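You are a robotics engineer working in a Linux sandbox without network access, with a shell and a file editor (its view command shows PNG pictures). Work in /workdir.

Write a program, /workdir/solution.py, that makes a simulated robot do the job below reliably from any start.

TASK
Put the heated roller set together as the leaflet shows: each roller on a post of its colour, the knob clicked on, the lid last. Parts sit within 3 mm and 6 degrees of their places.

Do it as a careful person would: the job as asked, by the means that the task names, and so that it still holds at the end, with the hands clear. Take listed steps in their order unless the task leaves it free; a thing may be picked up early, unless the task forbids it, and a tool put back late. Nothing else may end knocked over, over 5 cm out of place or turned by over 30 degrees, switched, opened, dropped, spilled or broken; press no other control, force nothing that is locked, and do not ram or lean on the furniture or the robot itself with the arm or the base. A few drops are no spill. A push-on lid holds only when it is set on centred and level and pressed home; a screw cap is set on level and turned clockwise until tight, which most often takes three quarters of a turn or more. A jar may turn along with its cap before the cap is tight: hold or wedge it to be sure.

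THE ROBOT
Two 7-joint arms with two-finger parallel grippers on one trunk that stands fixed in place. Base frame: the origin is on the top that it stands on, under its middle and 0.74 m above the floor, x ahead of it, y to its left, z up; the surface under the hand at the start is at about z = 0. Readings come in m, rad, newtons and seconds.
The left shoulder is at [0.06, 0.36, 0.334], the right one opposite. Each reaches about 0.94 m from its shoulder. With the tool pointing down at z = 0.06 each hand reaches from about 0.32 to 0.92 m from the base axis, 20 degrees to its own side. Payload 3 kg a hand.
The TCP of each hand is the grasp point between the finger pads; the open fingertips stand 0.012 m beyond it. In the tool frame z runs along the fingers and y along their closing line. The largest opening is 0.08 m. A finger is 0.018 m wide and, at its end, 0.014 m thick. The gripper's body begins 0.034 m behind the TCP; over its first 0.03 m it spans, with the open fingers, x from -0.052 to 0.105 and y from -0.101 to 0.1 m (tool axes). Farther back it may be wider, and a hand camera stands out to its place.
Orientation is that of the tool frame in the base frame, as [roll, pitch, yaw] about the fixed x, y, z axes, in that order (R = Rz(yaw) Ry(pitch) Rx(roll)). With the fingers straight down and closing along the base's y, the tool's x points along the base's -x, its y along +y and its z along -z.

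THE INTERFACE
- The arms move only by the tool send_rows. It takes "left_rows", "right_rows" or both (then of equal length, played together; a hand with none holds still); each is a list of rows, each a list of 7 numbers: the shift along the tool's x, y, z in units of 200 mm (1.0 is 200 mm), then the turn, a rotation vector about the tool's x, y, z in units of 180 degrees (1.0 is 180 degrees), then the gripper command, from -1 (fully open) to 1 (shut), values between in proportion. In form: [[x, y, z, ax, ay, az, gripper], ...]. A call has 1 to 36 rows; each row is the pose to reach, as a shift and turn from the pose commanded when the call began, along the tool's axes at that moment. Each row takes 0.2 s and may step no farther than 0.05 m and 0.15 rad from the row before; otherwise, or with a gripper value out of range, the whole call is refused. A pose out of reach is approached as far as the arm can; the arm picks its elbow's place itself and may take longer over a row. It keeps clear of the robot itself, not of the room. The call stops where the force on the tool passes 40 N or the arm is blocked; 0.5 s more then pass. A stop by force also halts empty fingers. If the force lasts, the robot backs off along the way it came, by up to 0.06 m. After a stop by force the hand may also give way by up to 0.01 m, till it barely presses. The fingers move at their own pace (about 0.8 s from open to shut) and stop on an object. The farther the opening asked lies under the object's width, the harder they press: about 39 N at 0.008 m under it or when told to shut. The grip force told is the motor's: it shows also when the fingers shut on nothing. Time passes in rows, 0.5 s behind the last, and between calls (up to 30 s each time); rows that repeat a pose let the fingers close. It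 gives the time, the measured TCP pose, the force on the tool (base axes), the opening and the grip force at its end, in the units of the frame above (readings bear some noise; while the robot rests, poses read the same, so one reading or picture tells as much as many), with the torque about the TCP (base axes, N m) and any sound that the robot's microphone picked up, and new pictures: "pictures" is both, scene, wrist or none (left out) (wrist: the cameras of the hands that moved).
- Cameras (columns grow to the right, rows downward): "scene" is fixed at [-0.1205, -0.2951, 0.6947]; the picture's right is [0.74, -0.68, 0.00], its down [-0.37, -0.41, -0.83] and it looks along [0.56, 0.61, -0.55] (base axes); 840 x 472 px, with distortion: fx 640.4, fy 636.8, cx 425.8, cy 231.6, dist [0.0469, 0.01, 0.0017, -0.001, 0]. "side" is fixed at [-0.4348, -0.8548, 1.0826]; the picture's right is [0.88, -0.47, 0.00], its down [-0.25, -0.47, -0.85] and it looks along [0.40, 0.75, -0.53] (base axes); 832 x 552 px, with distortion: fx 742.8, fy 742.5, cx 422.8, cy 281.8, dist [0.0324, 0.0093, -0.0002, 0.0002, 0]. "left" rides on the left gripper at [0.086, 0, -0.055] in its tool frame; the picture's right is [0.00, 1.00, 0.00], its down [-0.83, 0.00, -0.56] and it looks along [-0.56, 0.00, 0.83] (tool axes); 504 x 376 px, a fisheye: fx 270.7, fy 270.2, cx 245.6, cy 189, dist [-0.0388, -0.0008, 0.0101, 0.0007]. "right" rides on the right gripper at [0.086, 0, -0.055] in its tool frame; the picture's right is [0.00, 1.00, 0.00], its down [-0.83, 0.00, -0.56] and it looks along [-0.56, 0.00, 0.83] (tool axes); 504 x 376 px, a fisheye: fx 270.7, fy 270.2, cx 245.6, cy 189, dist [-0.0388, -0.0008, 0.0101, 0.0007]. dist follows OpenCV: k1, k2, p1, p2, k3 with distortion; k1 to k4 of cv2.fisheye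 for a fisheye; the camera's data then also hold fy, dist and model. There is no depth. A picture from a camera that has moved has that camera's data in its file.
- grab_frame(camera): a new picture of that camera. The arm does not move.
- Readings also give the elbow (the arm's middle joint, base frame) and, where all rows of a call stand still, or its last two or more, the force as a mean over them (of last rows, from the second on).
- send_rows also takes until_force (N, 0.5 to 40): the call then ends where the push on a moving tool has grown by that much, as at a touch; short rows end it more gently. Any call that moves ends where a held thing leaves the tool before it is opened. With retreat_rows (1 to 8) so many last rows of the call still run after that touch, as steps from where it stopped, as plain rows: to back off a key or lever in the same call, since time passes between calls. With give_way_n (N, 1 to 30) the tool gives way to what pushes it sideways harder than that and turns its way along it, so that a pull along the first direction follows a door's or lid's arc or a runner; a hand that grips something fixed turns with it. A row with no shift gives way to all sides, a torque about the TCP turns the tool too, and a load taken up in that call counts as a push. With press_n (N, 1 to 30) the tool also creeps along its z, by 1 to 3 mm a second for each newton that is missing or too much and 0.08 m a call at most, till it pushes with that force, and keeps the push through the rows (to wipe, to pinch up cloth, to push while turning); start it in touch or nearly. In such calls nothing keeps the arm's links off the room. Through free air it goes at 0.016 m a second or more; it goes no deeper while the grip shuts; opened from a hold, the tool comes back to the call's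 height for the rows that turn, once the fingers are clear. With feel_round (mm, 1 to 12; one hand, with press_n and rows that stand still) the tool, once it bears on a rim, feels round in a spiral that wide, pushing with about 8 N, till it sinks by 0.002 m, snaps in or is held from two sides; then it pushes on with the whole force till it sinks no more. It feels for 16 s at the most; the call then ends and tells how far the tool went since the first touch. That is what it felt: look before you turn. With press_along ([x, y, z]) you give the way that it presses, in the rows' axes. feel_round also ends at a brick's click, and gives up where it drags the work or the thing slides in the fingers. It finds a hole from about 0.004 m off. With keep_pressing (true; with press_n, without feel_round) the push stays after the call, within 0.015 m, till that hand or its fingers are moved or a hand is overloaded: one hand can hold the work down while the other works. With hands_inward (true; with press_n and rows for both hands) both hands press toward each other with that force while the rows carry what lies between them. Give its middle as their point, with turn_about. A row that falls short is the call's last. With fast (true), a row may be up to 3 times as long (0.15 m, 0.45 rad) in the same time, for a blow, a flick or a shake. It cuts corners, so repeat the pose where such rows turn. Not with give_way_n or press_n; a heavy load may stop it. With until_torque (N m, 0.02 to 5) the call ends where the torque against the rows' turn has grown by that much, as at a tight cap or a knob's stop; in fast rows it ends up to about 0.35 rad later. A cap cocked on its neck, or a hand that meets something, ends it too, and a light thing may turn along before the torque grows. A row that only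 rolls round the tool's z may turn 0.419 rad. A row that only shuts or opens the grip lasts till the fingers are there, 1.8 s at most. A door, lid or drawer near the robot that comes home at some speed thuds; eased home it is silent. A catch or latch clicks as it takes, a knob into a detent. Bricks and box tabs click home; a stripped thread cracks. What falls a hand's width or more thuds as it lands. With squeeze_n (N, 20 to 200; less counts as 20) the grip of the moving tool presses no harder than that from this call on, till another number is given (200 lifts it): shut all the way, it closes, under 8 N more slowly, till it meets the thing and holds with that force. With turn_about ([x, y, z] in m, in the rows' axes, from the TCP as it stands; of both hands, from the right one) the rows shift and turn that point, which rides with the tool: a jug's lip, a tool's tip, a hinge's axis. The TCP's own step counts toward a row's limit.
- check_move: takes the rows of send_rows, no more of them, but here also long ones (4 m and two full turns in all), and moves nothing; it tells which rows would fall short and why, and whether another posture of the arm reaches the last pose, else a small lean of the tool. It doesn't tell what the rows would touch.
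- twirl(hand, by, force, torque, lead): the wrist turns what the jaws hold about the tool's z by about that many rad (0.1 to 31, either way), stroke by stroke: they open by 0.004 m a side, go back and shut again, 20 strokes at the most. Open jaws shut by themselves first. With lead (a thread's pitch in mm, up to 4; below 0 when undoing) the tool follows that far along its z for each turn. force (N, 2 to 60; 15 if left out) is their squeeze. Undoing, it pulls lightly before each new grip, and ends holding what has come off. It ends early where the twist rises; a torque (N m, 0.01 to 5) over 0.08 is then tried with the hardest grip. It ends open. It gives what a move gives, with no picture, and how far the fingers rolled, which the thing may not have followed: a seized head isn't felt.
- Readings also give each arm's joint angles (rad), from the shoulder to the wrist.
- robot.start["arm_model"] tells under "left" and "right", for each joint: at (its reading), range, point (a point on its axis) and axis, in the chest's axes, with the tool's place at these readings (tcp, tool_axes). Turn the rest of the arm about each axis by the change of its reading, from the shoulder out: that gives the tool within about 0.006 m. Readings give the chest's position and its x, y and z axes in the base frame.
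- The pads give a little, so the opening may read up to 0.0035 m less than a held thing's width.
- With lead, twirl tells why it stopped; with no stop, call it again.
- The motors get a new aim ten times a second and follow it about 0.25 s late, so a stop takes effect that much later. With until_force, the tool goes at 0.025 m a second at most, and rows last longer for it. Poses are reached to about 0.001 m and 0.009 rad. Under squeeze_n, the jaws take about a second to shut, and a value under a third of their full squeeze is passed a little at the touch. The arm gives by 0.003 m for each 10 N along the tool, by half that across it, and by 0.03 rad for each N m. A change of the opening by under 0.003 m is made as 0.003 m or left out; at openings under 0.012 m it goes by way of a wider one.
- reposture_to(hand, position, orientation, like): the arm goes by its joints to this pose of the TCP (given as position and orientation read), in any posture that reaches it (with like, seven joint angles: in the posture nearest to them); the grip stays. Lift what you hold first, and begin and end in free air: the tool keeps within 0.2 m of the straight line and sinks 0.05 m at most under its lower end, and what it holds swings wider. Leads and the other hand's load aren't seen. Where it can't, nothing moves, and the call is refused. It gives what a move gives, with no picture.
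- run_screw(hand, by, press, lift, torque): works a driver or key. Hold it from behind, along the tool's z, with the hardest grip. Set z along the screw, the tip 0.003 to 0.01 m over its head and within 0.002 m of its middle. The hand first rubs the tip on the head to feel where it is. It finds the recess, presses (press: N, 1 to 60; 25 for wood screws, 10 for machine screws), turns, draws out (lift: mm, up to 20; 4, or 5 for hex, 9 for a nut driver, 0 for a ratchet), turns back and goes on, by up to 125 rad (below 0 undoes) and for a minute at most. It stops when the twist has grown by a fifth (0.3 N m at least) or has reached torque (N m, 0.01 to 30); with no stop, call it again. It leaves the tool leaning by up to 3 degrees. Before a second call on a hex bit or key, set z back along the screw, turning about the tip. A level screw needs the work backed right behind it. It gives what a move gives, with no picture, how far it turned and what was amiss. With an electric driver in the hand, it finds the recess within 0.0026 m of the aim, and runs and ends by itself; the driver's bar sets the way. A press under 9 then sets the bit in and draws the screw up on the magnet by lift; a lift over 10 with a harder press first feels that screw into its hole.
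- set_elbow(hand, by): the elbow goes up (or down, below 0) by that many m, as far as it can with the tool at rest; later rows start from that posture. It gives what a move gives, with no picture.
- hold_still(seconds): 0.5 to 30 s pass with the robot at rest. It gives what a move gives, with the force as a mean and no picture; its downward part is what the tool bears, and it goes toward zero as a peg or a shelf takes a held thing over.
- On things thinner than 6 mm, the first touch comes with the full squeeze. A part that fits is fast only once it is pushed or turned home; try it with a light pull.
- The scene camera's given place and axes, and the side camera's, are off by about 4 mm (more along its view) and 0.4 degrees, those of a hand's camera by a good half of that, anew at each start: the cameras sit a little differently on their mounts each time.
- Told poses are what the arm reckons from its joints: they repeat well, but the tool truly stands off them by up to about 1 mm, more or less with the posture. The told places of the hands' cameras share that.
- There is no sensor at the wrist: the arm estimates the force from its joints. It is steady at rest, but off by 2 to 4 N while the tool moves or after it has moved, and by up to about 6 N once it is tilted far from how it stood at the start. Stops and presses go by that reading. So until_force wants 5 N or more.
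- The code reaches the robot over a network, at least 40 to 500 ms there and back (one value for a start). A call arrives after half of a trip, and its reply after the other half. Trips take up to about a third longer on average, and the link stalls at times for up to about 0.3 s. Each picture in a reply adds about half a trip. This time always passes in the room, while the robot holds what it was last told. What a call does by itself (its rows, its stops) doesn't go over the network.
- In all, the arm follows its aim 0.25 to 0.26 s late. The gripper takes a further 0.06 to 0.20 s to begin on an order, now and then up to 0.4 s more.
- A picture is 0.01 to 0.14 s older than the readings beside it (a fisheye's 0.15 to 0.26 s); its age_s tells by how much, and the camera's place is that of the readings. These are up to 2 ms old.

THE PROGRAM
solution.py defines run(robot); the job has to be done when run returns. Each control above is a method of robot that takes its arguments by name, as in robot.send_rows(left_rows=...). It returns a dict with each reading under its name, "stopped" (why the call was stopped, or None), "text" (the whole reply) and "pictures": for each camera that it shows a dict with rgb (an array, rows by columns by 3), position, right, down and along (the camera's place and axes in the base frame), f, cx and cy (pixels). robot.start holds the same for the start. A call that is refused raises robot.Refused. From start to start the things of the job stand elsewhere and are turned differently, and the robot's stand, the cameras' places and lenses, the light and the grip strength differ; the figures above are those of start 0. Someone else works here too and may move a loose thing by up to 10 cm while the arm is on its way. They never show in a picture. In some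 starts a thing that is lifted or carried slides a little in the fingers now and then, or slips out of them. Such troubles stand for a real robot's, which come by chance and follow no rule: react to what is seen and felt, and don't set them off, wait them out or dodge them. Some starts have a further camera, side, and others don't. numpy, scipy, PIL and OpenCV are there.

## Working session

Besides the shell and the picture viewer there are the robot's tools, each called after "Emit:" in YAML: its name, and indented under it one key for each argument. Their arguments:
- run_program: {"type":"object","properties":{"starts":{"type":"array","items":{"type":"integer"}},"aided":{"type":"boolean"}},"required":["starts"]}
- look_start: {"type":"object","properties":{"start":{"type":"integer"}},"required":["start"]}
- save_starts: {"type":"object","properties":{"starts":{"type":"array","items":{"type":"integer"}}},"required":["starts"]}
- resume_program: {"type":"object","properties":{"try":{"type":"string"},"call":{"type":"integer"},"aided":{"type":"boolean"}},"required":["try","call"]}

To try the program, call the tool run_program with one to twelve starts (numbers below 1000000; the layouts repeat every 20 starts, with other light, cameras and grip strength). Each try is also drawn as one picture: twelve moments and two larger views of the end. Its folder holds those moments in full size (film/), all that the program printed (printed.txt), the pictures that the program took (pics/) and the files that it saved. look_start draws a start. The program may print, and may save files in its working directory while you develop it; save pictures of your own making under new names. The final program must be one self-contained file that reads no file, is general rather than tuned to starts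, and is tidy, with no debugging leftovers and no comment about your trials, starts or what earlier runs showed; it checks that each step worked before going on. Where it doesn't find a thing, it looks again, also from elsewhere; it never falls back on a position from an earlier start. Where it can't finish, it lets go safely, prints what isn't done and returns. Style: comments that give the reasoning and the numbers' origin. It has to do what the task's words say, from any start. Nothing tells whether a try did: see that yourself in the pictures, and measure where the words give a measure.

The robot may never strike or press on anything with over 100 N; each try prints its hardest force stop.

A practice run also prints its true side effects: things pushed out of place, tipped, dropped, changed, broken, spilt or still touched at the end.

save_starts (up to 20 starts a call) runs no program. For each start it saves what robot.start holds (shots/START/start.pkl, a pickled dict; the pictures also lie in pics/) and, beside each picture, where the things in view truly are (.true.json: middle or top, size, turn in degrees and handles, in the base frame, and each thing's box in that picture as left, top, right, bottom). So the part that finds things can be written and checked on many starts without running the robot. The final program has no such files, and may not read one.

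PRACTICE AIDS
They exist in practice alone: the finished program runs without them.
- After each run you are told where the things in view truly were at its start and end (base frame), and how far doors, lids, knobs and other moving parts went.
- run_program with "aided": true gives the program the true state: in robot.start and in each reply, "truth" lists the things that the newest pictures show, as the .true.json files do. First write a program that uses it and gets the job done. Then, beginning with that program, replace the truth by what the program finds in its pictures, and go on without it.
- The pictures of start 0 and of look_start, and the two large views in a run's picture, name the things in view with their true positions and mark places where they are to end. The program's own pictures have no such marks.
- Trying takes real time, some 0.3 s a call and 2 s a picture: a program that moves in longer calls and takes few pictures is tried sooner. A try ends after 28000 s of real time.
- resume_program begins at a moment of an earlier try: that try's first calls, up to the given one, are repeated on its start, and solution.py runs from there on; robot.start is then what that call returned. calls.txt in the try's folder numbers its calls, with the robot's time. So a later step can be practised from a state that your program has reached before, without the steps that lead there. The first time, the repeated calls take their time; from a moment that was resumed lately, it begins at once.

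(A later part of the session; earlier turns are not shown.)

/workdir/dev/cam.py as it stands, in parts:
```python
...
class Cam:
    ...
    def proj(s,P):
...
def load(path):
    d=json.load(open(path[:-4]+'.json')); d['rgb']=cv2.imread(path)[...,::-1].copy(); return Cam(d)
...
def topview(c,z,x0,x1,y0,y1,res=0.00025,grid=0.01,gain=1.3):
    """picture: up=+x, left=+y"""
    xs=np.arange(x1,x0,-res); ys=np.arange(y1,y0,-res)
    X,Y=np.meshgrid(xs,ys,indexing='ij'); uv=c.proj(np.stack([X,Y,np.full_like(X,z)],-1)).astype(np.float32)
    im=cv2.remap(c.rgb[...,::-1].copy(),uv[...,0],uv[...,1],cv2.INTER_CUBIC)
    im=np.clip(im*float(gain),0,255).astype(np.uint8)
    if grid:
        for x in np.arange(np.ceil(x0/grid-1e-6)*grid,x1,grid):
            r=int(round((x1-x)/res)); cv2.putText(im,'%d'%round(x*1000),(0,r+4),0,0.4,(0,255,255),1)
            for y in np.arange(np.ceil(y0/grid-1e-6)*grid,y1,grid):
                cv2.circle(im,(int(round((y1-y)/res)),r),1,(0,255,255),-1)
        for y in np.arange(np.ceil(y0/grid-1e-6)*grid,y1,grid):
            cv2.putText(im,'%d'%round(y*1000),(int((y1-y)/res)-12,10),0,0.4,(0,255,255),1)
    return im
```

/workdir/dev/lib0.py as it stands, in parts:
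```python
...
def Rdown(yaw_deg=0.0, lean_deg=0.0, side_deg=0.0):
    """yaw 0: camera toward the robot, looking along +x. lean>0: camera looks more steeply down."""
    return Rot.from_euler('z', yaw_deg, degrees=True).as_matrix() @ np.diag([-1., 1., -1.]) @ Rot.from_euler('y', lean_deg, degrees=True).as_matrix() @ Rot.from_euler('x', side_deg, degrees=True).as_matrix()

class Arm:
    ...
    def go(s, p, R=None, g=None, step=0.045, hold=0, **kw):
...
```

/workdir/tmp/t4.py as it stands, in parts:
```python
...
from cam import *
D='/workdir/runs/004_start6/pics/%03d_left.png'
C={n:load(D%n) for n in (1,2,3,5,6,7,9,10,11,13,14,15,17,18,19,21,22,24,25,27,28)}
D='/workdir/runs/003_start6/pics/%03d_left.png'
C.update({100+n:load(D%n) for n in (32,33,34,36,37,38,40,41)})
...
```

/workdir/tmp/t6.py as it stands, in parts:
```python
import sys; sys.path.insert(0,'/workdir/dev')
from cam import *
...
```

```bash
cd /workdir; cat > dev/geo.py <<'EOF'
# offline geometry measurement: parametric curves fitted to edges over many views
import sys; sys.path.insert(0,'/workdir/dev')
from cam import *
from scipy.spatial.transform import Rotation as Rot
from scipy.optimize import least_squares
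import copy
W=dict(purple=(0,-1,1),teal=(-1,1,0),orange=(.7,0,-.7),white=(.33,.33,.33),red=(1,-1,0),dark=(-.33,-.33,-.33),pink=(1,-2,1),clip=(.4,-1,0))
def moved(c,m):
    d=copy.copy(c); d.p=c.p+c.R@m[:3]; d.R=c.R@Rot.from_rotvec(m[3:]).as_matrix(); return d
def edges(c,uv,n,w,L,thr=0.2):
    o=np.arange(-L-3,L+3.01,0.5); q=(uv[:,None]+o[None,:,None]*n[:,None]).astype(np.float32)
    pr=cv2.remap(c.rgb.astype(np.float32),q[...,0],q[...,1],cv2.INTER_LINEAR)
    f=np.log(pr+6)@np.array(w,float)
    k=np.arange(6,len(o)-6); con=(f[:,k-4]+f[:,k-3]+f[:,k-2]-f[:,k+2]-f[:,k+3]-f[:,k+4])/3
    j=np.argmax(con*np.exp(-(o[k]/(1.5*L))**2),1); i=np.arange(len(uv)); cc=con[i,j]; j=k[j]
    win=pr[i[:,None],j[:,None]+np.arange(-5,6)]; a=win[:,:2].mean(1); b=win[:,-2:].mean(1)
    t=np.clip(((win-b[:,None])*(a-b)[:,None]).sum(-1)/(((a-b)**2).sum(-1)[:,None]+1e-6),-.1,1.1)
    d=o[j]-2.75+t.sum(1)*0.5
    ok=(cc>thr)&(uv[:,0]>8)&(uv[:,0]<c.rgb.shape[1]-8)&(uv[:,1]>8)&(uv[:,1]<c.rgb.shape[0]-8)
    if c.fish: ok&=~((uv[:,1]>250)&(np.abs(uv[:,0]-246)>85))&(uv[:,1]<345)
    return d,ok
def circle(c,r,n=40):
    t=np.linspace(0,2*np.pi,n,endpoint=False); N=np.c_[np.cos(t),np.sin(t),0*t]; return np.array(c)+r*N,np.c_[-N[:,1],N[:,0],0*t],N
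def line(a,b,N,n=40):
    a,b=np.array(a,float),np.array(b,float); t=np.linspace(0.04,0.96,n)[:,None]; return a+t*(b-a),np.tile((b-a)/np.linalg.norm(b-a),(n,1)),np.tile(np.array(N,float),(n,1))
def fit(cams,model,g0,free,mount=None,fitmount=True,Ls=(6,4,3,2,2),prior=None,verbose=True):
    g=dict(g0); m=np.zeros(6) if mount is None else np.array(mount)
    for L in Ls:
        obs=[]
        for ci,c0 in enumerate(cams):
            c=moved(c0,m)
            for k,(P,T,N,col,cond) in enumerate(model(g)):
                if cond is not None and not cond(c.p): continue
                uv=c.proj(P); t=c.proj(P+T*1e-4)-uv; n=np.c_[-t[:,1],t[:,0]]; n/=np.linalg.norm(n,axis=1)[:,None]
                n*=np.sign(((c.proj(P+N*1e-4)-uv)*n).sum(1))[:,None]
                d,ok=edges(c,uv,n,W[col],L); ok&=np.linalg.norm(P-c.p,axis=1)<0.4
                if ok.any(): obs.append((ci,k,ok,(uv+d[:,None]*n)[ok],n[ok]))
        def res(x,split=False):
            gg=dict(g); gg.update(zip(free,x[:len(free)]/1000)); mm=x[len(free):]/1000 if fitmount else m
            M=model(gg); cs=[moved(c,mm) for c in cams]
            r=[((cs[ci].proj(M[k][0][ok])-e)*n).sum(1) for ci,k,ok,e,n in obs]
            if split: return r
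            if prior: r.append(np.array(prior(gg,mm)))
            return np.concatenate(r)
        x0=np.r_[[g[k] for k in free],m if fitmount else []]*1000
        s=least_squares(res,x0,loss='cauchy',f_scale=0.5,max_nfev=8)
        g.update(zip(free,s.x[:len(free)]/1000))
        if fitmount: m=s.x[len(free):]/1000
    r=res(s.x,True)
    if verbose:
        print({k:round(float(g[k])*1000,2) for k in free}); print('mount',np.round(m*1000,2),'median res',np.median(np.abs(np.concatenate(r))),len(np.concatenate(r)))
    return g,m,obs,r
def draw(c,model,g,m,s=3):
    c=moved(c,m); im=cv2.resize(c.rgb[...,::-1],None,fx=s,fy=s,interpolation=cv2.INTER_CUBIC); im=np.clip(im*1.4,0,255).astype(np.uint8)
    for P,T,N,col,cond in model(g):
        for u in (c.proj(P)+.5)*s-.5: cv2.circle(im,(int(round(u[0])),int(round(u[1]))),1,(0,255,0),-1)
    return im
def cams6():
    D='/workdir/runs/004_start6/pics/%03d_left.png'
    C={n:load(D%n) for n in (1,2,3,5,6,7,9,10,11,13,14,15,17,18,19,21,22,24,25,27,28)}
    D='/workdir/runs/003_start6/pics/%03d_left.png'
    C.update({100+n:load(D%n) for n in (32,33,34,36,37,38,40,41)}); return C
EOF
cat > tmp/t7.py <<'EOF'
import sys; sys.path.insert(0,'/workdir/dev')
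from geo import *
C=cams6()
def model(g):
    M=[]
    for col,x,r in (('orange','xo','ro'),('teal','xt','rt'),('purple','xp','rp')):
        for k in range(4):
            y=g['y0']+g['dy']*k
            M.append((*circle((g[x]+g['yaw']*(y-.5),y,g['z']),g[r]),col,None))
    M.append((*circle((g['lx'],g['ly'],g['lz']),g['lr'],16),'red',None))
    return M
g=dict(xo=.3833,xt=.4217,xp=.464,ro=.0115,rt=.0145,rp=.0175,y0=.4453,dy=.047,z=.0505,yaw=0,lx=.3276,ly=.4933,lz=.0518,lr=.003)
use=[1,2,3,5,6,7,19,21,22,24,25,27,28,132,133,134,136,137,138]
g,m,obs,r=fit([C[n] for n in use],model,g,list(g),prior=lambda g,m:m/np.array([2,2,2,4,4,4])*1000*0.5)
np.save('/workdir/tmp/m6.npy',m)
for n in use:
    gg,_,_,rr=fit([C[n]],lambda h:[(P+[h['x'],h['y'],0],*q) for P,*q in model(g)],dict(x=0,y=0),['x','y'],mount=m,fitmount=False,Ls=(2,),verbose=False)
    print(n,np.round([gg['x']*1000,gg['y']*1000],2),end='; ')
def rollers(h):
    return [(*circle((h['x%d'%i],h['y%d'%i],h['z']),h['r%s'%c[0]]),c,None) for i,c in enumerate(cols)]+[(*circle((h['x%d'%i],h['y%d'%i],h['z']),h['b%s'%c[0]]),'dark',None) for i,c in enumerate(cols)]
cols=['purple','orange','orange','teal','teal']; xy=[(.441,.32),(.369,.32),(.297,.32),(.369,.251),(.441,.251)]
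h=dict(z=.074,rp=.018,rt=.015,ro=.012,bp=.010,bt=.008,bo=.007)
for i,(x,y) in enumerate(xy): h['x%d'%i]=x;h['y%d'%i]=y
print()
fit([C[n] for n in (1,7,21,22,24,25,27,133,137)],rollers,h,list(h),mount=m,fitmount=False,Ls=(3,2,2))
EOF
time python3 tmp/t7.py
```

```text
{'xo': 382.99, 'xt': 421.0, 'xp': 464.03, 'ro': 12.14, 'rt': 15.13, 'rp': 18.17, 'y0': 446.52, 'dy': 47.09, 'z': 52.68, 'yaw': -0.2, 'lx': 326.96, 'ly': 494.71, 'lz': 53.01, 'lr': 3.62}
mount [ 0.9   0.4  -1.29  0.38  3.01  3.15] median res 0.18490054297535422 6421
1 [ 0.3  -0.17]; 2 [-0.11  0.19]; 3 [ 0.01 -0.26]; 5 [-0.12 -0.16]; 6 [ 0.16 -0.02]; 7 [-0.13 -0.5 ]; 19 [0.04 0.04]; 21 [-0.03 -0.06]; 22 [0.2 0.1]; 24 [ 0.11 -0.15]; 25 [0.01 0.18]; 27 [-0.01 -0.28]; 28 [-0.16  0.24]; 132 [-0.01  0.28]; 133 [-0.19 -0.24]; 134 [-0.08  0.25]; 136 [0.19 0.1 ]; 137 [-0.13  0.21]; 138 [-0.08 -0.11]; 
{'z': 74.62, 'rp': 17.86, 'rt': 14.92, 'ro': 11.86, 'bp': 9.65, 'bt': 8.05, 'bo': 6.67, 'x0': 439.87, 'y0': 319.44, 'x1': 367.85, 'y1': 319.45, 'x2': 296.02, 'y2': 319.61, 'x3': 367.84, 'y3': 251.02, 'x4': 439.53, 'y4': 250.99}
mount [ 0.9   0.4  -1.29  0.38  3.01  3.15] median res 0.28807932445200046 2317
real	0m4.509s
user	0m6.919s
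sys	0m0.139s
```

```bash
cd /workdir; cat > tmp/t8.py <<'EOF'
import sys; sys.path.insert(0,'/workdir/dev')
from geo import *
m=np.load('/workdir/tmp/m6.npy'); C={k:moved(c,m) for k,c in cams6().items()}
r1=[topview(C[n],0.058,0.29,0.385,0.35,0.465,0.0002,gain=1.2) for n in (133,21,25)]
r2=[topview(C[n],0.058,0.29,0.385,0.525,0.64,0.0002,gain=1.2) for n in (134,138,28)]
cv2.imwrite('/workdir/tmp/a.png',np.vstack([np.hstack(r1),np.hstack(r2)]))
r1=[topview(C[n],z,0.24,0.53,0.63,0.82,0.0005,grid=0.02,gain=1.5) for n,z in ((18,0.012),(17,0.012),(141,0.012),(18,0.09))]
cv2.imwrite('/workdir/tmp/b.png',np.hstack(r1))
EOF
python3 tmp/t8.py
```

```text
Traceback (most recent call last):
  File "/workdir/tmp/t8.py", line 6, in <module>
    cv2.imwrite('/workdir/tmp/a.png',np.vstack([np.hstack(r1),np.hstack(r2)]))
                                     ~~~~~~~~~^^^^^^^^^^^^^^^^^^^^^^^^^^^^^^^
ValueError: all the input array dimensions except for the concatenation axis must match exactly, but along dimension 1, the array at index 0 has size 1728 and the array at index 1 has size 1725
```

View /workdir/tmp/a.png

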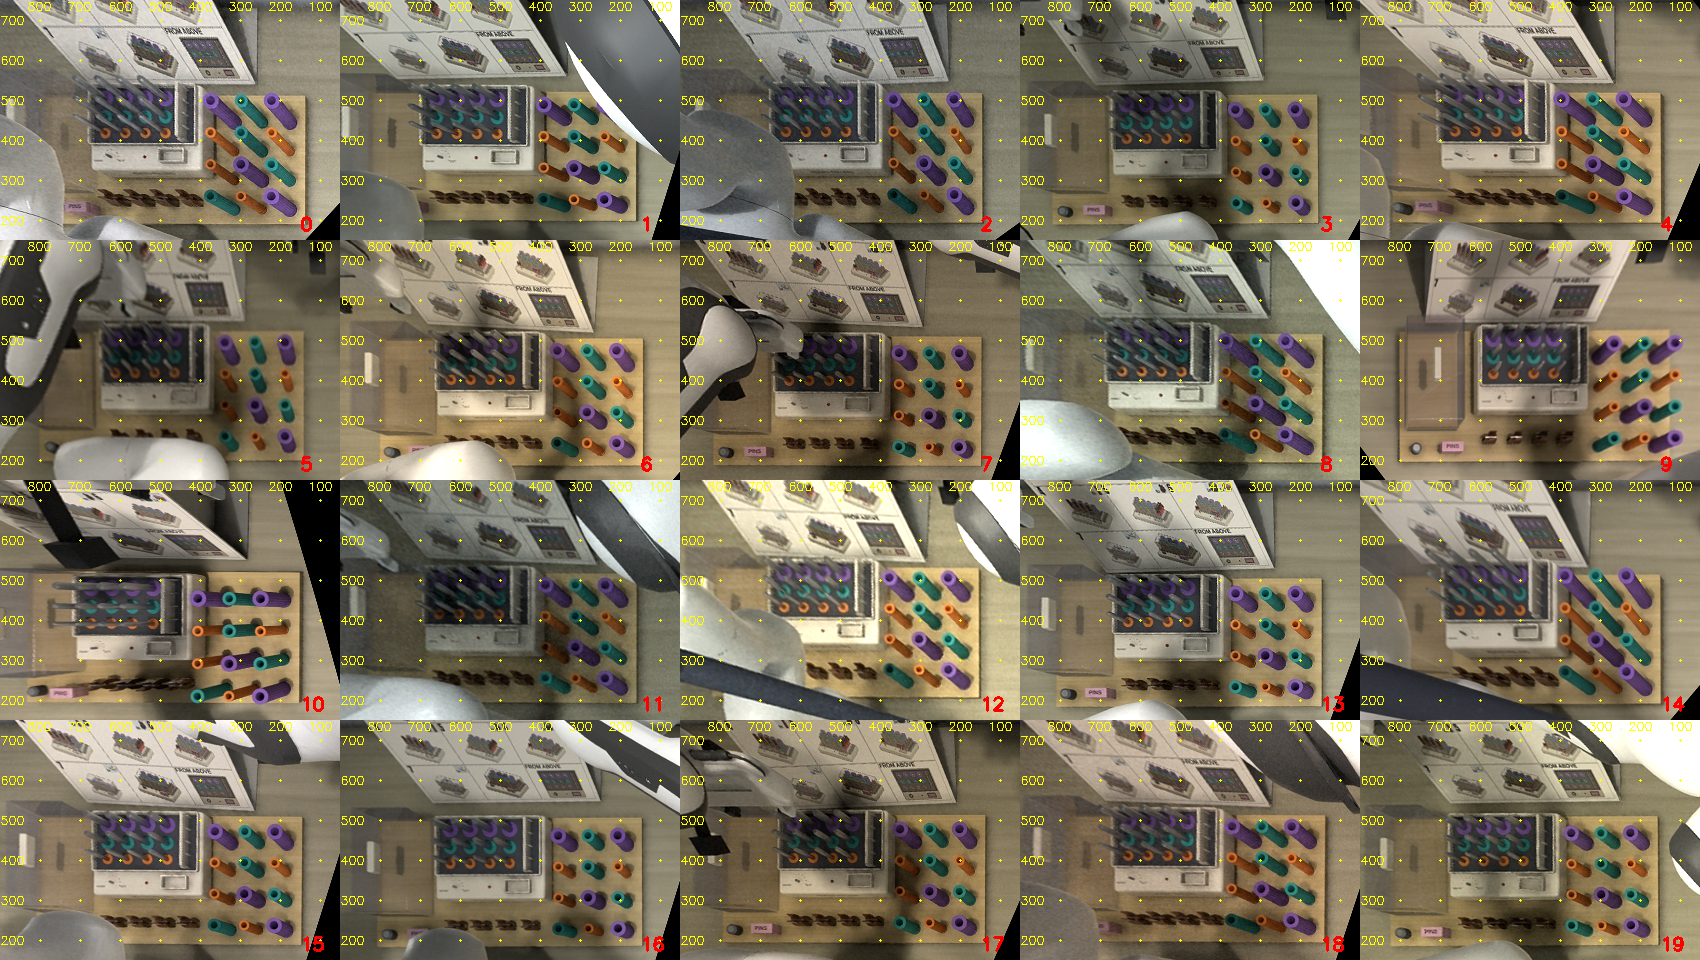

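View /workdir/tmp/b.png

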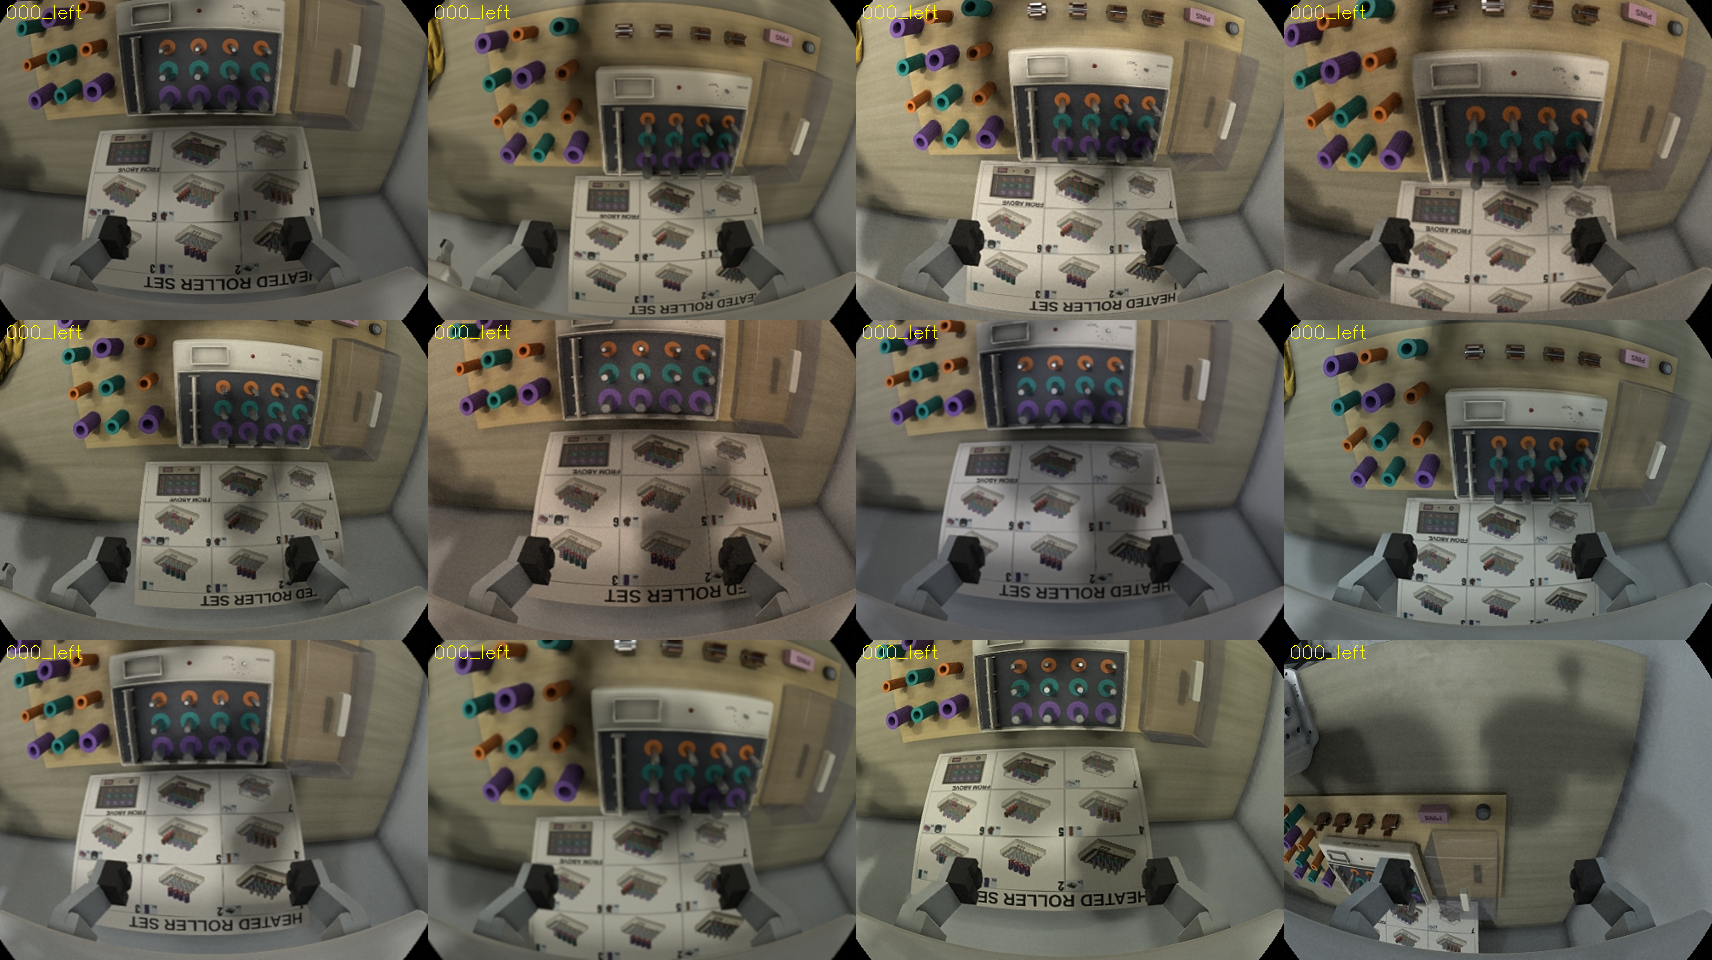

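```bash
cd /workdir; sed -i 's/xs=np.arange(x1,x0,-res); ys=np.arange(y1,y0,-res)/xs=x1-res*np.arange(round((x1-x0)\/res)); ys=y1-res*np.arange(round((y1-y0)\/res))/' dev/cam.py; python3 tmp/t8.py && echo ok
```

```text
ok
```

View /workdir/tmp/a.png

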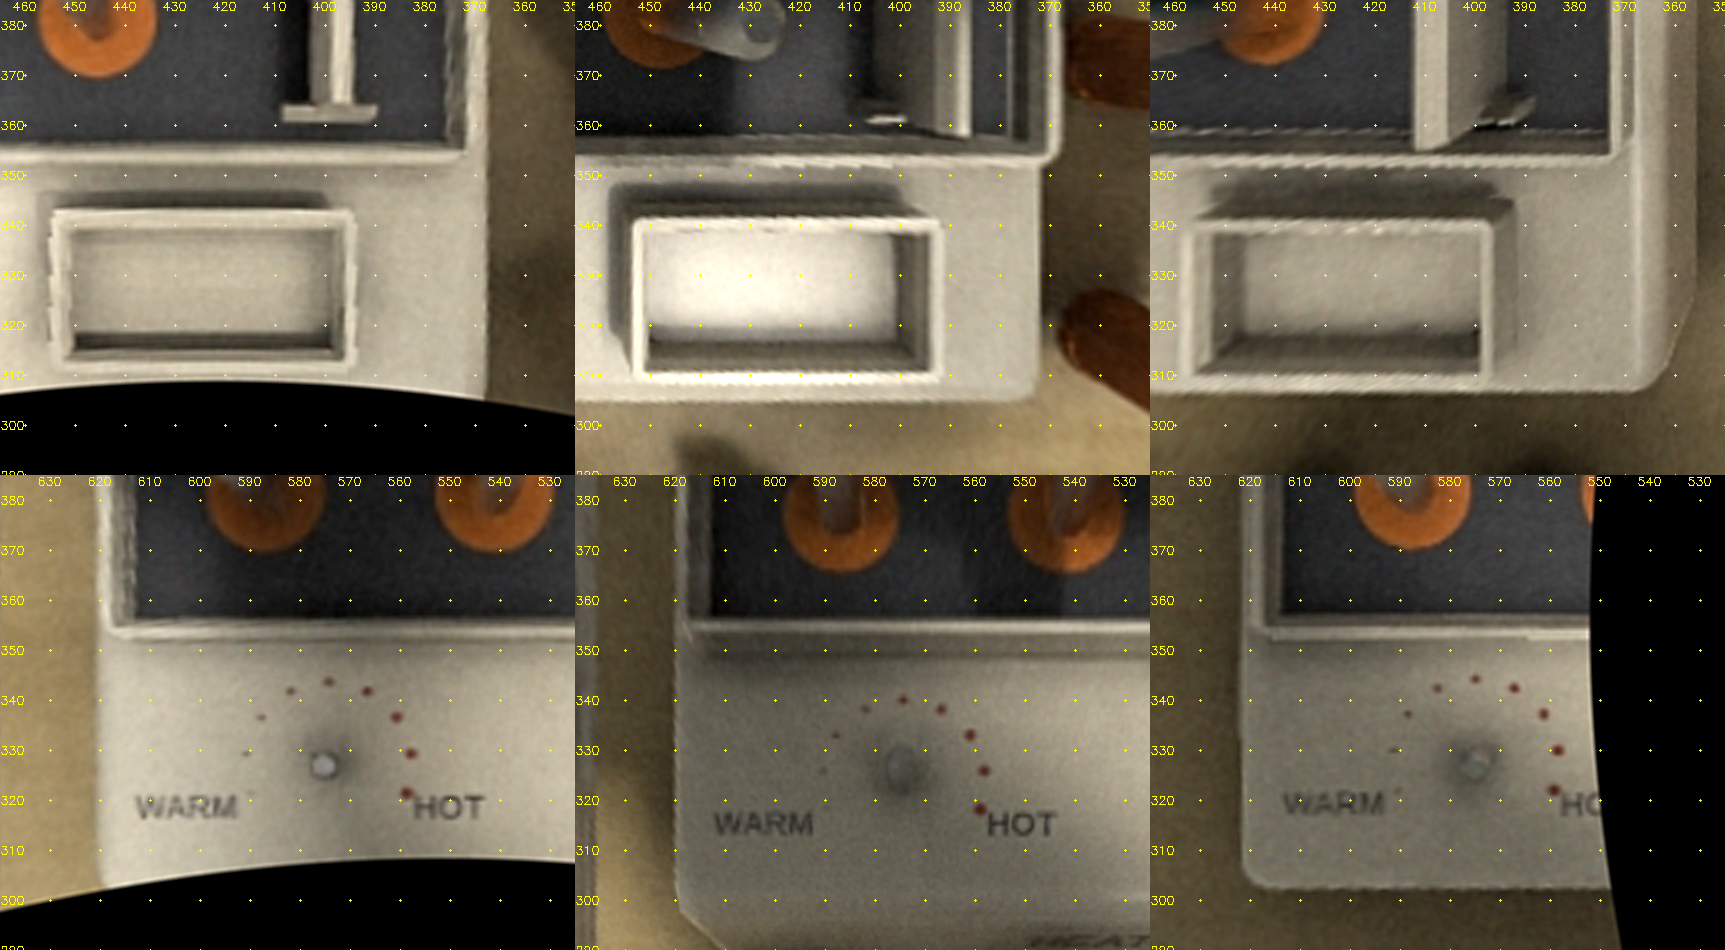

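View /workdir/tmp/b.png

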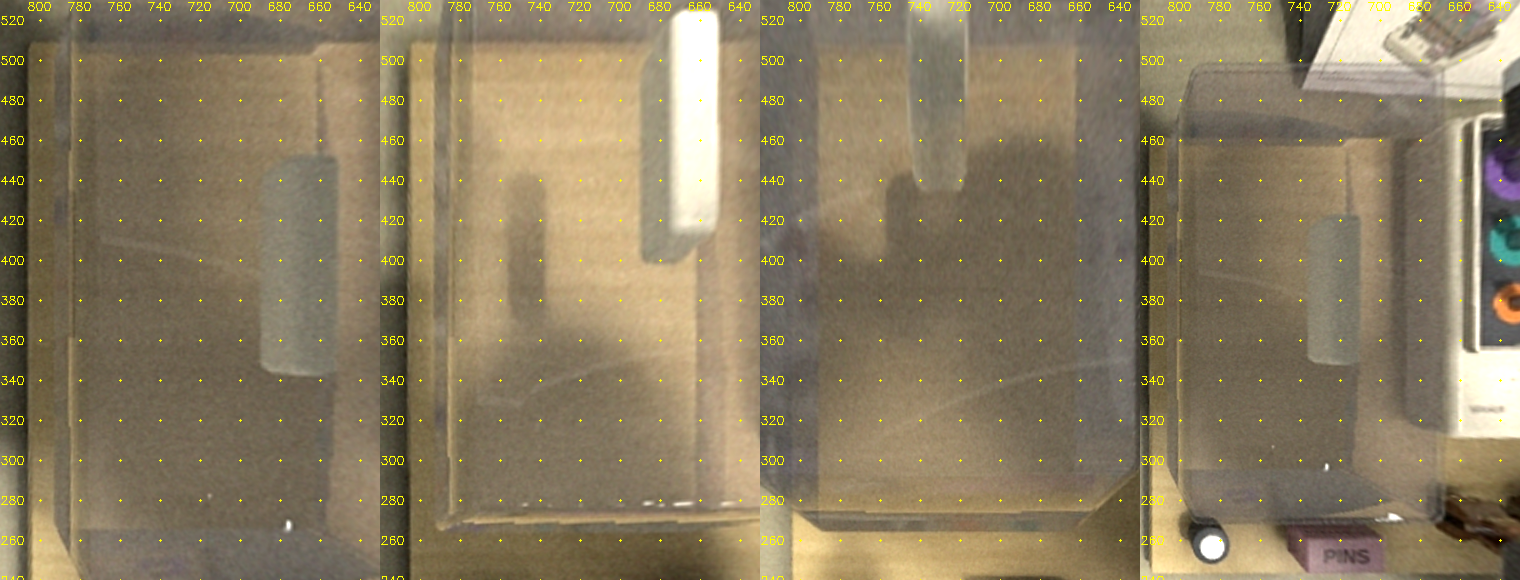

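```bash
cd /workdir; cat > tmp/t9.py <<'EOF'
import sys; sys.path.insert(0,'/workdir/dev')
from geo import *
m=np.load('/workdir/tmp/m6.npy'); C=cams6()
use=[1,2,3,5,6,7,19,21,22,24,25,27,28,132,133,134,136,137,138]
def rect(x0,x1,y0,y1,z,col,sgn=1,conds=(None,)*4,n=40):
    return [(*line((x0,y0,z),(x0,y1,z),(-sgn,0,0),n),col,conds[0]),(*line((x1,y0,z),(x1,y1,z),(sgn,0,0),n),col,conds[1]),
            (*line((x0,y0,z),(x1,y0,z),(0,-sgn,0),n),col,conds[2]),(*line((x0,y1,z),(x1,y1,z),(0,sgn,0),n),col,conds[3])]
def F(name,model,g,use,**k):
    print(name); g={a:b/1000 for a,b in g.items()}
    return fit([C[n] for n in use],model,g,list(g),mount=m,fitmount=False,Ls=k.get('Ls',(3,2,2,1.5)))[0]
F('rim top inner',lambda g:rect(g['x0'],g['x1'],g['y0'],g['y1'],g['z'],'white',-1),dict(x0=355.5,x1=488,y0=372,y1=617.5,z=59),use)
F('rim top inner, near walls only',lambda g:rect(g['x0'],g['x1'],g['y0'],g['y1'],g['z'],'white',-1,(lambda p:p[0]<.355,lambda p:p[0]>.487,lambda p:p[1]<.372,lambda p:p[1]>.617)),dict(x0=355.5,x1=488,y0=372,y1=617.5,z=59),use+[9,10,17,18,140])
F('rim top outer',lambda g:rect(g['x0'],g['x1'],g['y0'],g['y1'],g['z'],'white',1),dict(x0=353.5,x1=490,y0=370,y1=619.5,z=59),use)
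F('pocket inner',lambda g:rect(g['x0'],g['x1'],g['y0'],g['y1'],g['z'],'white',-1),dict(x0=313,x1=341,y0=397,y1=452.5,z=60),use)
F('pocket outer',lambda g:rect(g['x0'],g['x1'],g['y0'],g['y1'],g['z'],'white',1),dict(x0=311,x1=343,y0=395,y1=454.5,z=60),use)
F('rail top',lambda g:rect(g['x0'],g['x1'],g['y0'],g['y1'],g['z'],'white',1),dict(x0=362,x1=482,y0=396,y1=402,z=71),use)
F('body top',lambda g:rect(g['x0'],g['x1'],g['y0'],g['y1'],g['z'],'purple',1,(lambda p:p[0]>.31,lambda p:False,lambda p:p[1]>.37,lambda p:p[1]<.62)),dict(x0=301,x1=492,y0=367,y1=622,z=50),use)
F('pins top',lambda g:rect(g['x0'],g['x1'],g['y0'],g['y1'],g['z'],'pink',1,(lambda p:p[0]>.207,lambda p:p[0]<.23,lambda p:p[1]>.654,lambda p:p[1]<.706)),dict(x0=205.5,x1=230.5,y0=653.5,y1=706.5,z=35),[9,10,11,13,14,15,17,18,140,141])
F('knob cap',lambda g:[(*circle((g['x'],g['y'],g['z']),g['r']),'white',None)],dict(x=217.5,y=764,z=26,r=7.5),[10,17,18,140,141],Ls=(4,3,2,2))
F('dots',lambda g:[(*circle((g['x']+g['R']*np.cos(a),g['y']+g['R']*np.sin(a),g['z']),g['r'],8),'dark',None) for a in np.radians([0,-30,-60,-90,-120])],dict(x=327,y=574.7,z=52.5,r=1,R=16.3),[28,134,138,136,132],Ls=(2,1.5,1.5))
Cm={k:moved(c,m) for k,c in C.items()}
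def crop(n,P,h=45,s=4,g=1.6):
    uv=Cm[n].proj(np.array(P)); im=cv2.getRectSubPix(Cm[n].rgb[...,::-1].copy(),(2*h,2*h),tuple(map(float,uv)))
    im=cv2.resize(im,None,fx=s,fy=s,interpolation=cv2.INTER_CUBIC); return np.clip(im*g,0,255).astype(np.uint8)
r1=[crop(n,(.2175,.764,.02),30,6) for n in (10,17,141,140)]
r2=[crop(n,(.327,.575,.056),20,9) for n in (13,14,136,18)]
r3=[crop(n,(.385,.727,.10),60,3) for n in (17,18,140,134)]
cv2.imwrite('/workdir/tmp/a.png',np.vstack([np.hstack(r) for r in (r1,r2,r3)]))
EOF
python3 tmp/t9.py | grep -v '^mount'
```

```text
rim top inner
{'x0': 355.25, 'x1': 485.26, 'y0': 372.48, 'y1': 615.88, 'z': 58.94}
rim top inner, near walls only
{'x0': 355.42, 'x1': 489.8, 'y0': 372.76, 'y1': 615.5, 'z': 58.86}
rim top outer
{'x0': 352.18, 'x1': 493.84, 'y0': 369.83, 'y1': 619.67, 'z': 59.9}
pocket inner
{'x0': 313.69, 'x1': 339.56, 'y0': 396.45, 'y1': 451.3, 'z': 59.53}
pocket outer
{'x0': 310.86, 'x1': 343.12, 'y0': 394.48, 'y1': 454.71, 'z': 61.48}
rail top
{'x0': 361.81, 'x1': 486.66, 'y0': 396.33, 'y1': 402.34, 'z': 71.74}
body top
{'x0': 299.83, 'x1': 499.19, 'y0': 365.48, 'y1': 623.94, 'z': 49.33}
pins top
{'x0': 207.18, 'x1': 230.8, 'y0': 653.93, 'y1': 705.47, 'z': 37.03}
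knob cap
{'x': 218.96, 'y': 765.01, 'z': 28.47, 'r': 8.06}
dots
{'x': 328.81, 'y': 574.51, 'z': 52.87, 'r': 1.14, 'R': 15.45}
```

View /workdir/tmp/a.png

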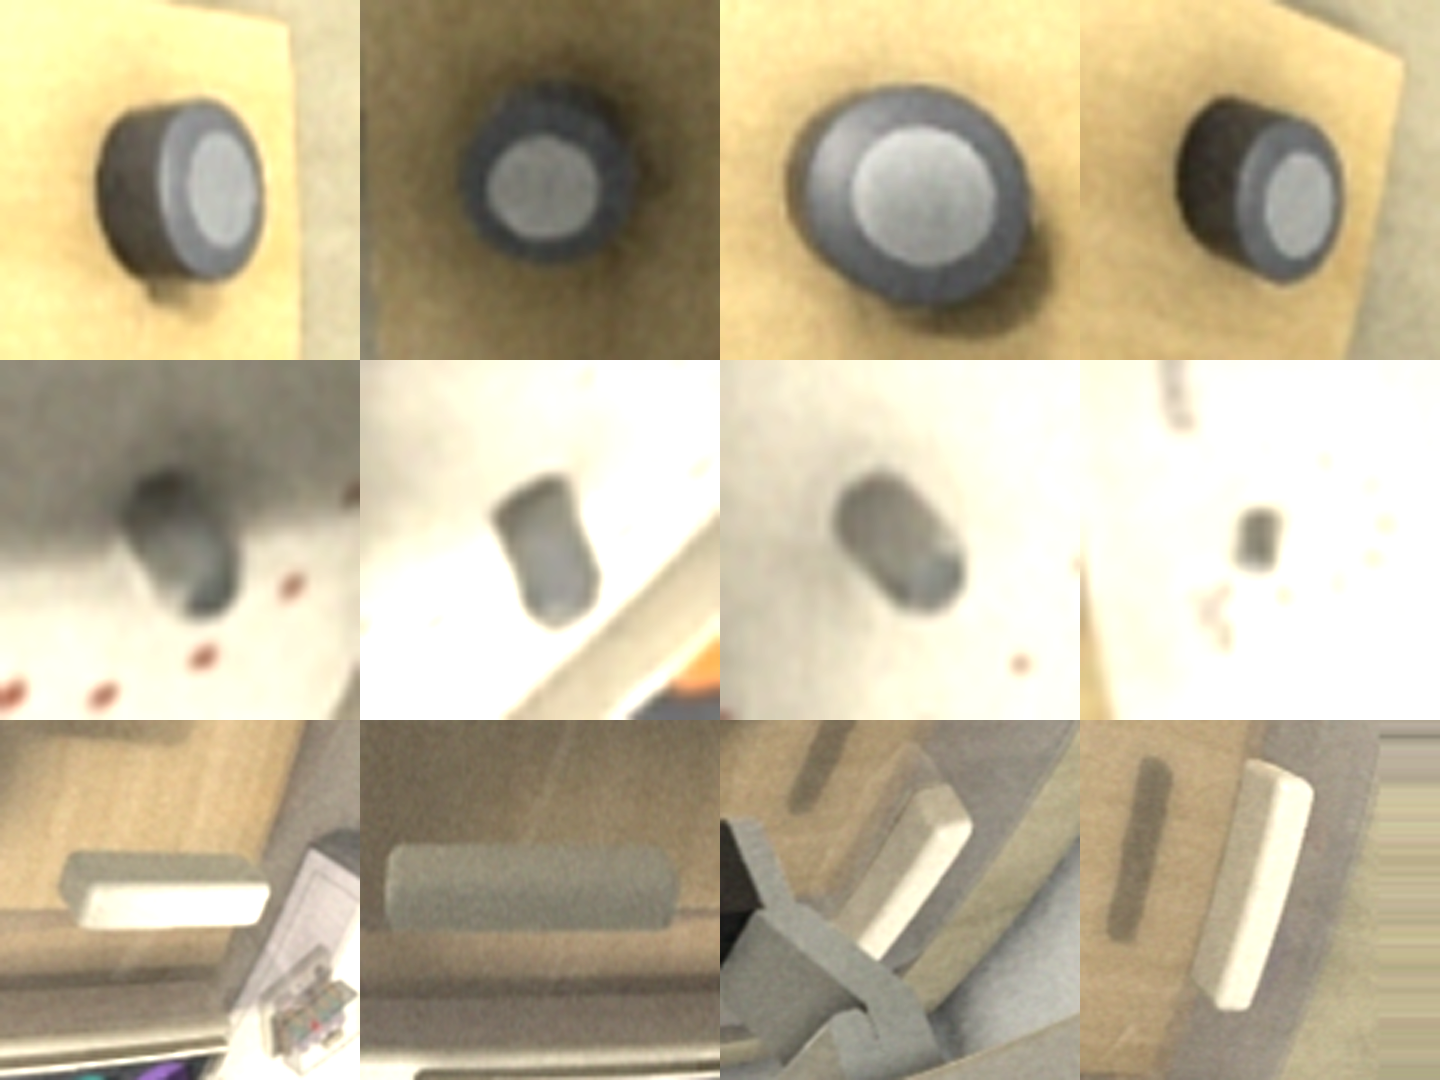

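```bash
cd /workdir/dev; cat lib0.py - > ../solution.py <<'EOF'

def run(robot):
    a = Arm(robot); b = Arm(robot, 'right')
    b.go([0.45,-0.15,0.30], Rdown())
    b.go([0.45,-0.12,0.28], Rdown(90))
    b.go([0.45,-0.02,0.33], Rdown(90,-56))
    a.go([0.45,0.22,0.22], Rdown())
    for yaw in (0, -90, 90):
        a.go([0.45,0.16,0.22], Rdown(yaw), hold=3)
        r = robot.grab_frame(camera='right'); robot.grab_frame(camera='scene')
        print(r.keys(), r['text'])
EOF
```

```text
(no output)
```

Emit:
run_program:
  starts: [6]

```text
start 6: the program ran to its end; ended at 24 s after 13 calls; force stops 0; side effects: none; picture: runs/005_start6/film.png
truly, at the start (base frame, m): large heated roller middle [0.225, 0.182, 0.043], turned -90.0 degrees; large heated roller middle [0.297, 0.251, 0.043], turned -90.0 degrees; large heated roller middle [0.441, 0.32, 0.043], turned -90.0 degrees; large heated roller middle [0.441, 0.182, 0.043], turned -90.0 degrees; medium heated roller middle [0.225, 0.32, 0.043], turned -90.0 degrees; medium heated roller middle [0.297, 0.182, 0.043], turned -90.0 degrees; medium heated roller middle [0.369, 0.251, 0.043], turned -90.0 degrees; medium heated roller middle [0.441, 0.251, 0.043], turned -90.0 degrees; small heated roller middle [0.225, 0.251, 0.043], turned -90.0 degrees; small heated roller middle [0.297, 0.32, 0.043], turned -90.0 degrees; small heated roller middle [0.369, 0.32, 0.043], turned -90.0 degrees; small heated roller middle [0.369, 0.182, 0.043], turned -90.0 degrees; claw clip middle [0.24, 0.59, 0.035], turned -90.0 degrees; claw clip middle [0.24, 0.53, 0.035], turned -90.0 degrees; claw clip middle [0.24, 0.47, 0.035], turned -90.0 degrees; claw clip middle [0.24, 0.41, 0.035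], turned -90.0 degrees
truly, at the end (base frame, m): large heated roller middle [0.225, 0.182, 0.043], turned -90.0 degrees; large heated roller middle [0.297, 0.251, 0.043], turned -90.0 degrees; large heated roller middle [0.441, 0.32, 0.043], turned -90.0 degrees; large heated roller middle [0.441, 0.182, 0.043], turned -90.0 degrees; medium heated roller middle [0.225, 0.32, 0.043], turned -90.0 degrees; medium heated roller middle [0.297, 0.182, 0.043], turned -90.0 degrees; medium heated roller middle [0.369, 0.251, 0.043], turned -90.0 degrees; medium heated roller middle [0.441, 0.251, 0.043], turned -90.0 degrees; small heated roller middle [0.225, 0.251, 0.043], turned -90.0 degrees; small heated roller middle [0.297, 0.32, 0.043], turned -90.0 degrees; small heated roller middle [0.369, 0.32, 0.043], turned -90.0 degrees; small heated roller middle [0.369, 0.182, 0.043], turned -90.0 degrees; claw clip middle [0.24, 0.59, 0.035], turned -90.0 degrees; claw clip middle [0.24, 0.53, 0.035], turned -90.0 degrees; claw clip middle [0.24, 0.47, 0.035], turned -90.0 degrees; claw clip middle [0.24, 0.41, 0.035], turned -90.0 degrees
go [ 0.45 -0.15  0.3 ] err [ 0.2  0.1 -0.2] [-0.03  0.   -0.09] F [-0.4, -0.2, 0.3] w 0.08 q [0.463, -0.274, 0.031, 2.459, 0.01, 0.956, 0.487] None
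go [ 0.45 -0.12  0.28] err [-0.4  0.   0. ] [ 0.11 -0.03 -0.01] F [1.1, -1.1, 0.7] w 0.08 q [0.635, -0.204, -0.082, 2.442, -0.019, 0.902, -1.004] None
go [ 0.45 -0.02  0.33] err [ 0.  -0.2  0.4] [ 0.09 -0.05  0.2 ] F [-0.9, 0.7, -1.5] w 0.08 q [0.927, -0.222, -0.361, 2.477, 1.306, 0.744, -1.997] None
go [0.45 0.22 0.22] err [-0.1 -0.4 -0.3] [ 0.09  0.17 -0.03] F [-1.0, 0.2, 0.9] w 0.08 q [-0.082, -0.243, 0.44, 2.637, 0.154, 0.735, 0.234] None
go [0.45 0.16 0.22] err [-0.2  0.2 -0.3] [-0.09 -0.    0.02] F [-1.0, -0.2, 1.1] w 0.08 q [-0.04, -0.176, 0.52, 2.567, 0.133, 0.733, 0.375] None
dict_keys(['stopped', 'text', 'taken', 'pictures']) taken
go [0.45 0.16 0.22] err [-0.3  0.1 -0.6] [-0.    0.21  0.01] F [-1.0, -0.2, 1.5] w 0.08 q [0.129, -0.161, 0.351, 2.566, 0.084, 0.731, -1.159] None
dict_keys(['stopped', 'text', 'taken', 'pictures']) taken
go [0.45 0.16 0.22] err [ 0.   0.  -0.3] [ 0.    0.09 -0.01] F [-1.6, -1.4, 1.2] w 0.08 q [-0.223, -0.197, 0.707, 2.564, 0.192, 0.74, 1.902] None
dict_keys(['stopped', 'text', 'taken', 'pictures']) taken
```

```bash
cd /workdir; ls runs/005_start6/pics/*right.png; cat > tmp/t10.py <<'EOF'
import sys,glob; sys.path.insert(0,'/workdir/dev')
from cam import *
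from lib0 import Rdown
F=sorted(glob.glob('/workdir/runs/005_start6/pics/*right.png'))[1:]
ims=[]
for f,yaw in zip(F,(0,-90,90)):
    c=load(f); res=0.0004
    xs=0.45-0.11+res*np.arange(550); zs=0.22+0.16-res*np.arange(450)
    X,Z=np.meshgrid(xs,zs); uv=c.proj(np.stack([X,np.full_like(X,0.16),Z],-1)).astype(np.float32)
    im=np.clip(cv2.remap(c.rgb[...,::-1].copy(),uv[...,0],uv[...,1],cv2.INTER_CUBIC)*1.5,0,255).astype(np.uint8)
    for x in range(-100,101,10):
        for z in range(-10,160,10): cv2.circle(im,(int((x+110)/.4),int((160-z)/.4)),1,(0,255,255) if x%50 or z%50 else (0,0,255),-1)
    ims.append(im); print(c.p)
raw=[cv2.resize(np.clip(cv2.imread(f)[::-1,::-1]*1.5,0,255).astype(np.uint8),(550,410)) for f in F]
cv2.imwrite('/workdir/tmp/a.png',np.vstack([np.hstack(ims),np.hstack(raw)]))
EOF
python3 tmp/t10.py && echo ok
```

```text
runs/005_start6/pics/000_right.png
runs/005_start6/pics/008_right.png
runs/005_start6/pics/011_right.png
runs/005_start6/pics/015_right.png
[ 0.4511 -0.113   0.291 ]
[ 0.4511 -0.113   0.2909]
[ 0.4512 -0.113   0.2909]
ok
```

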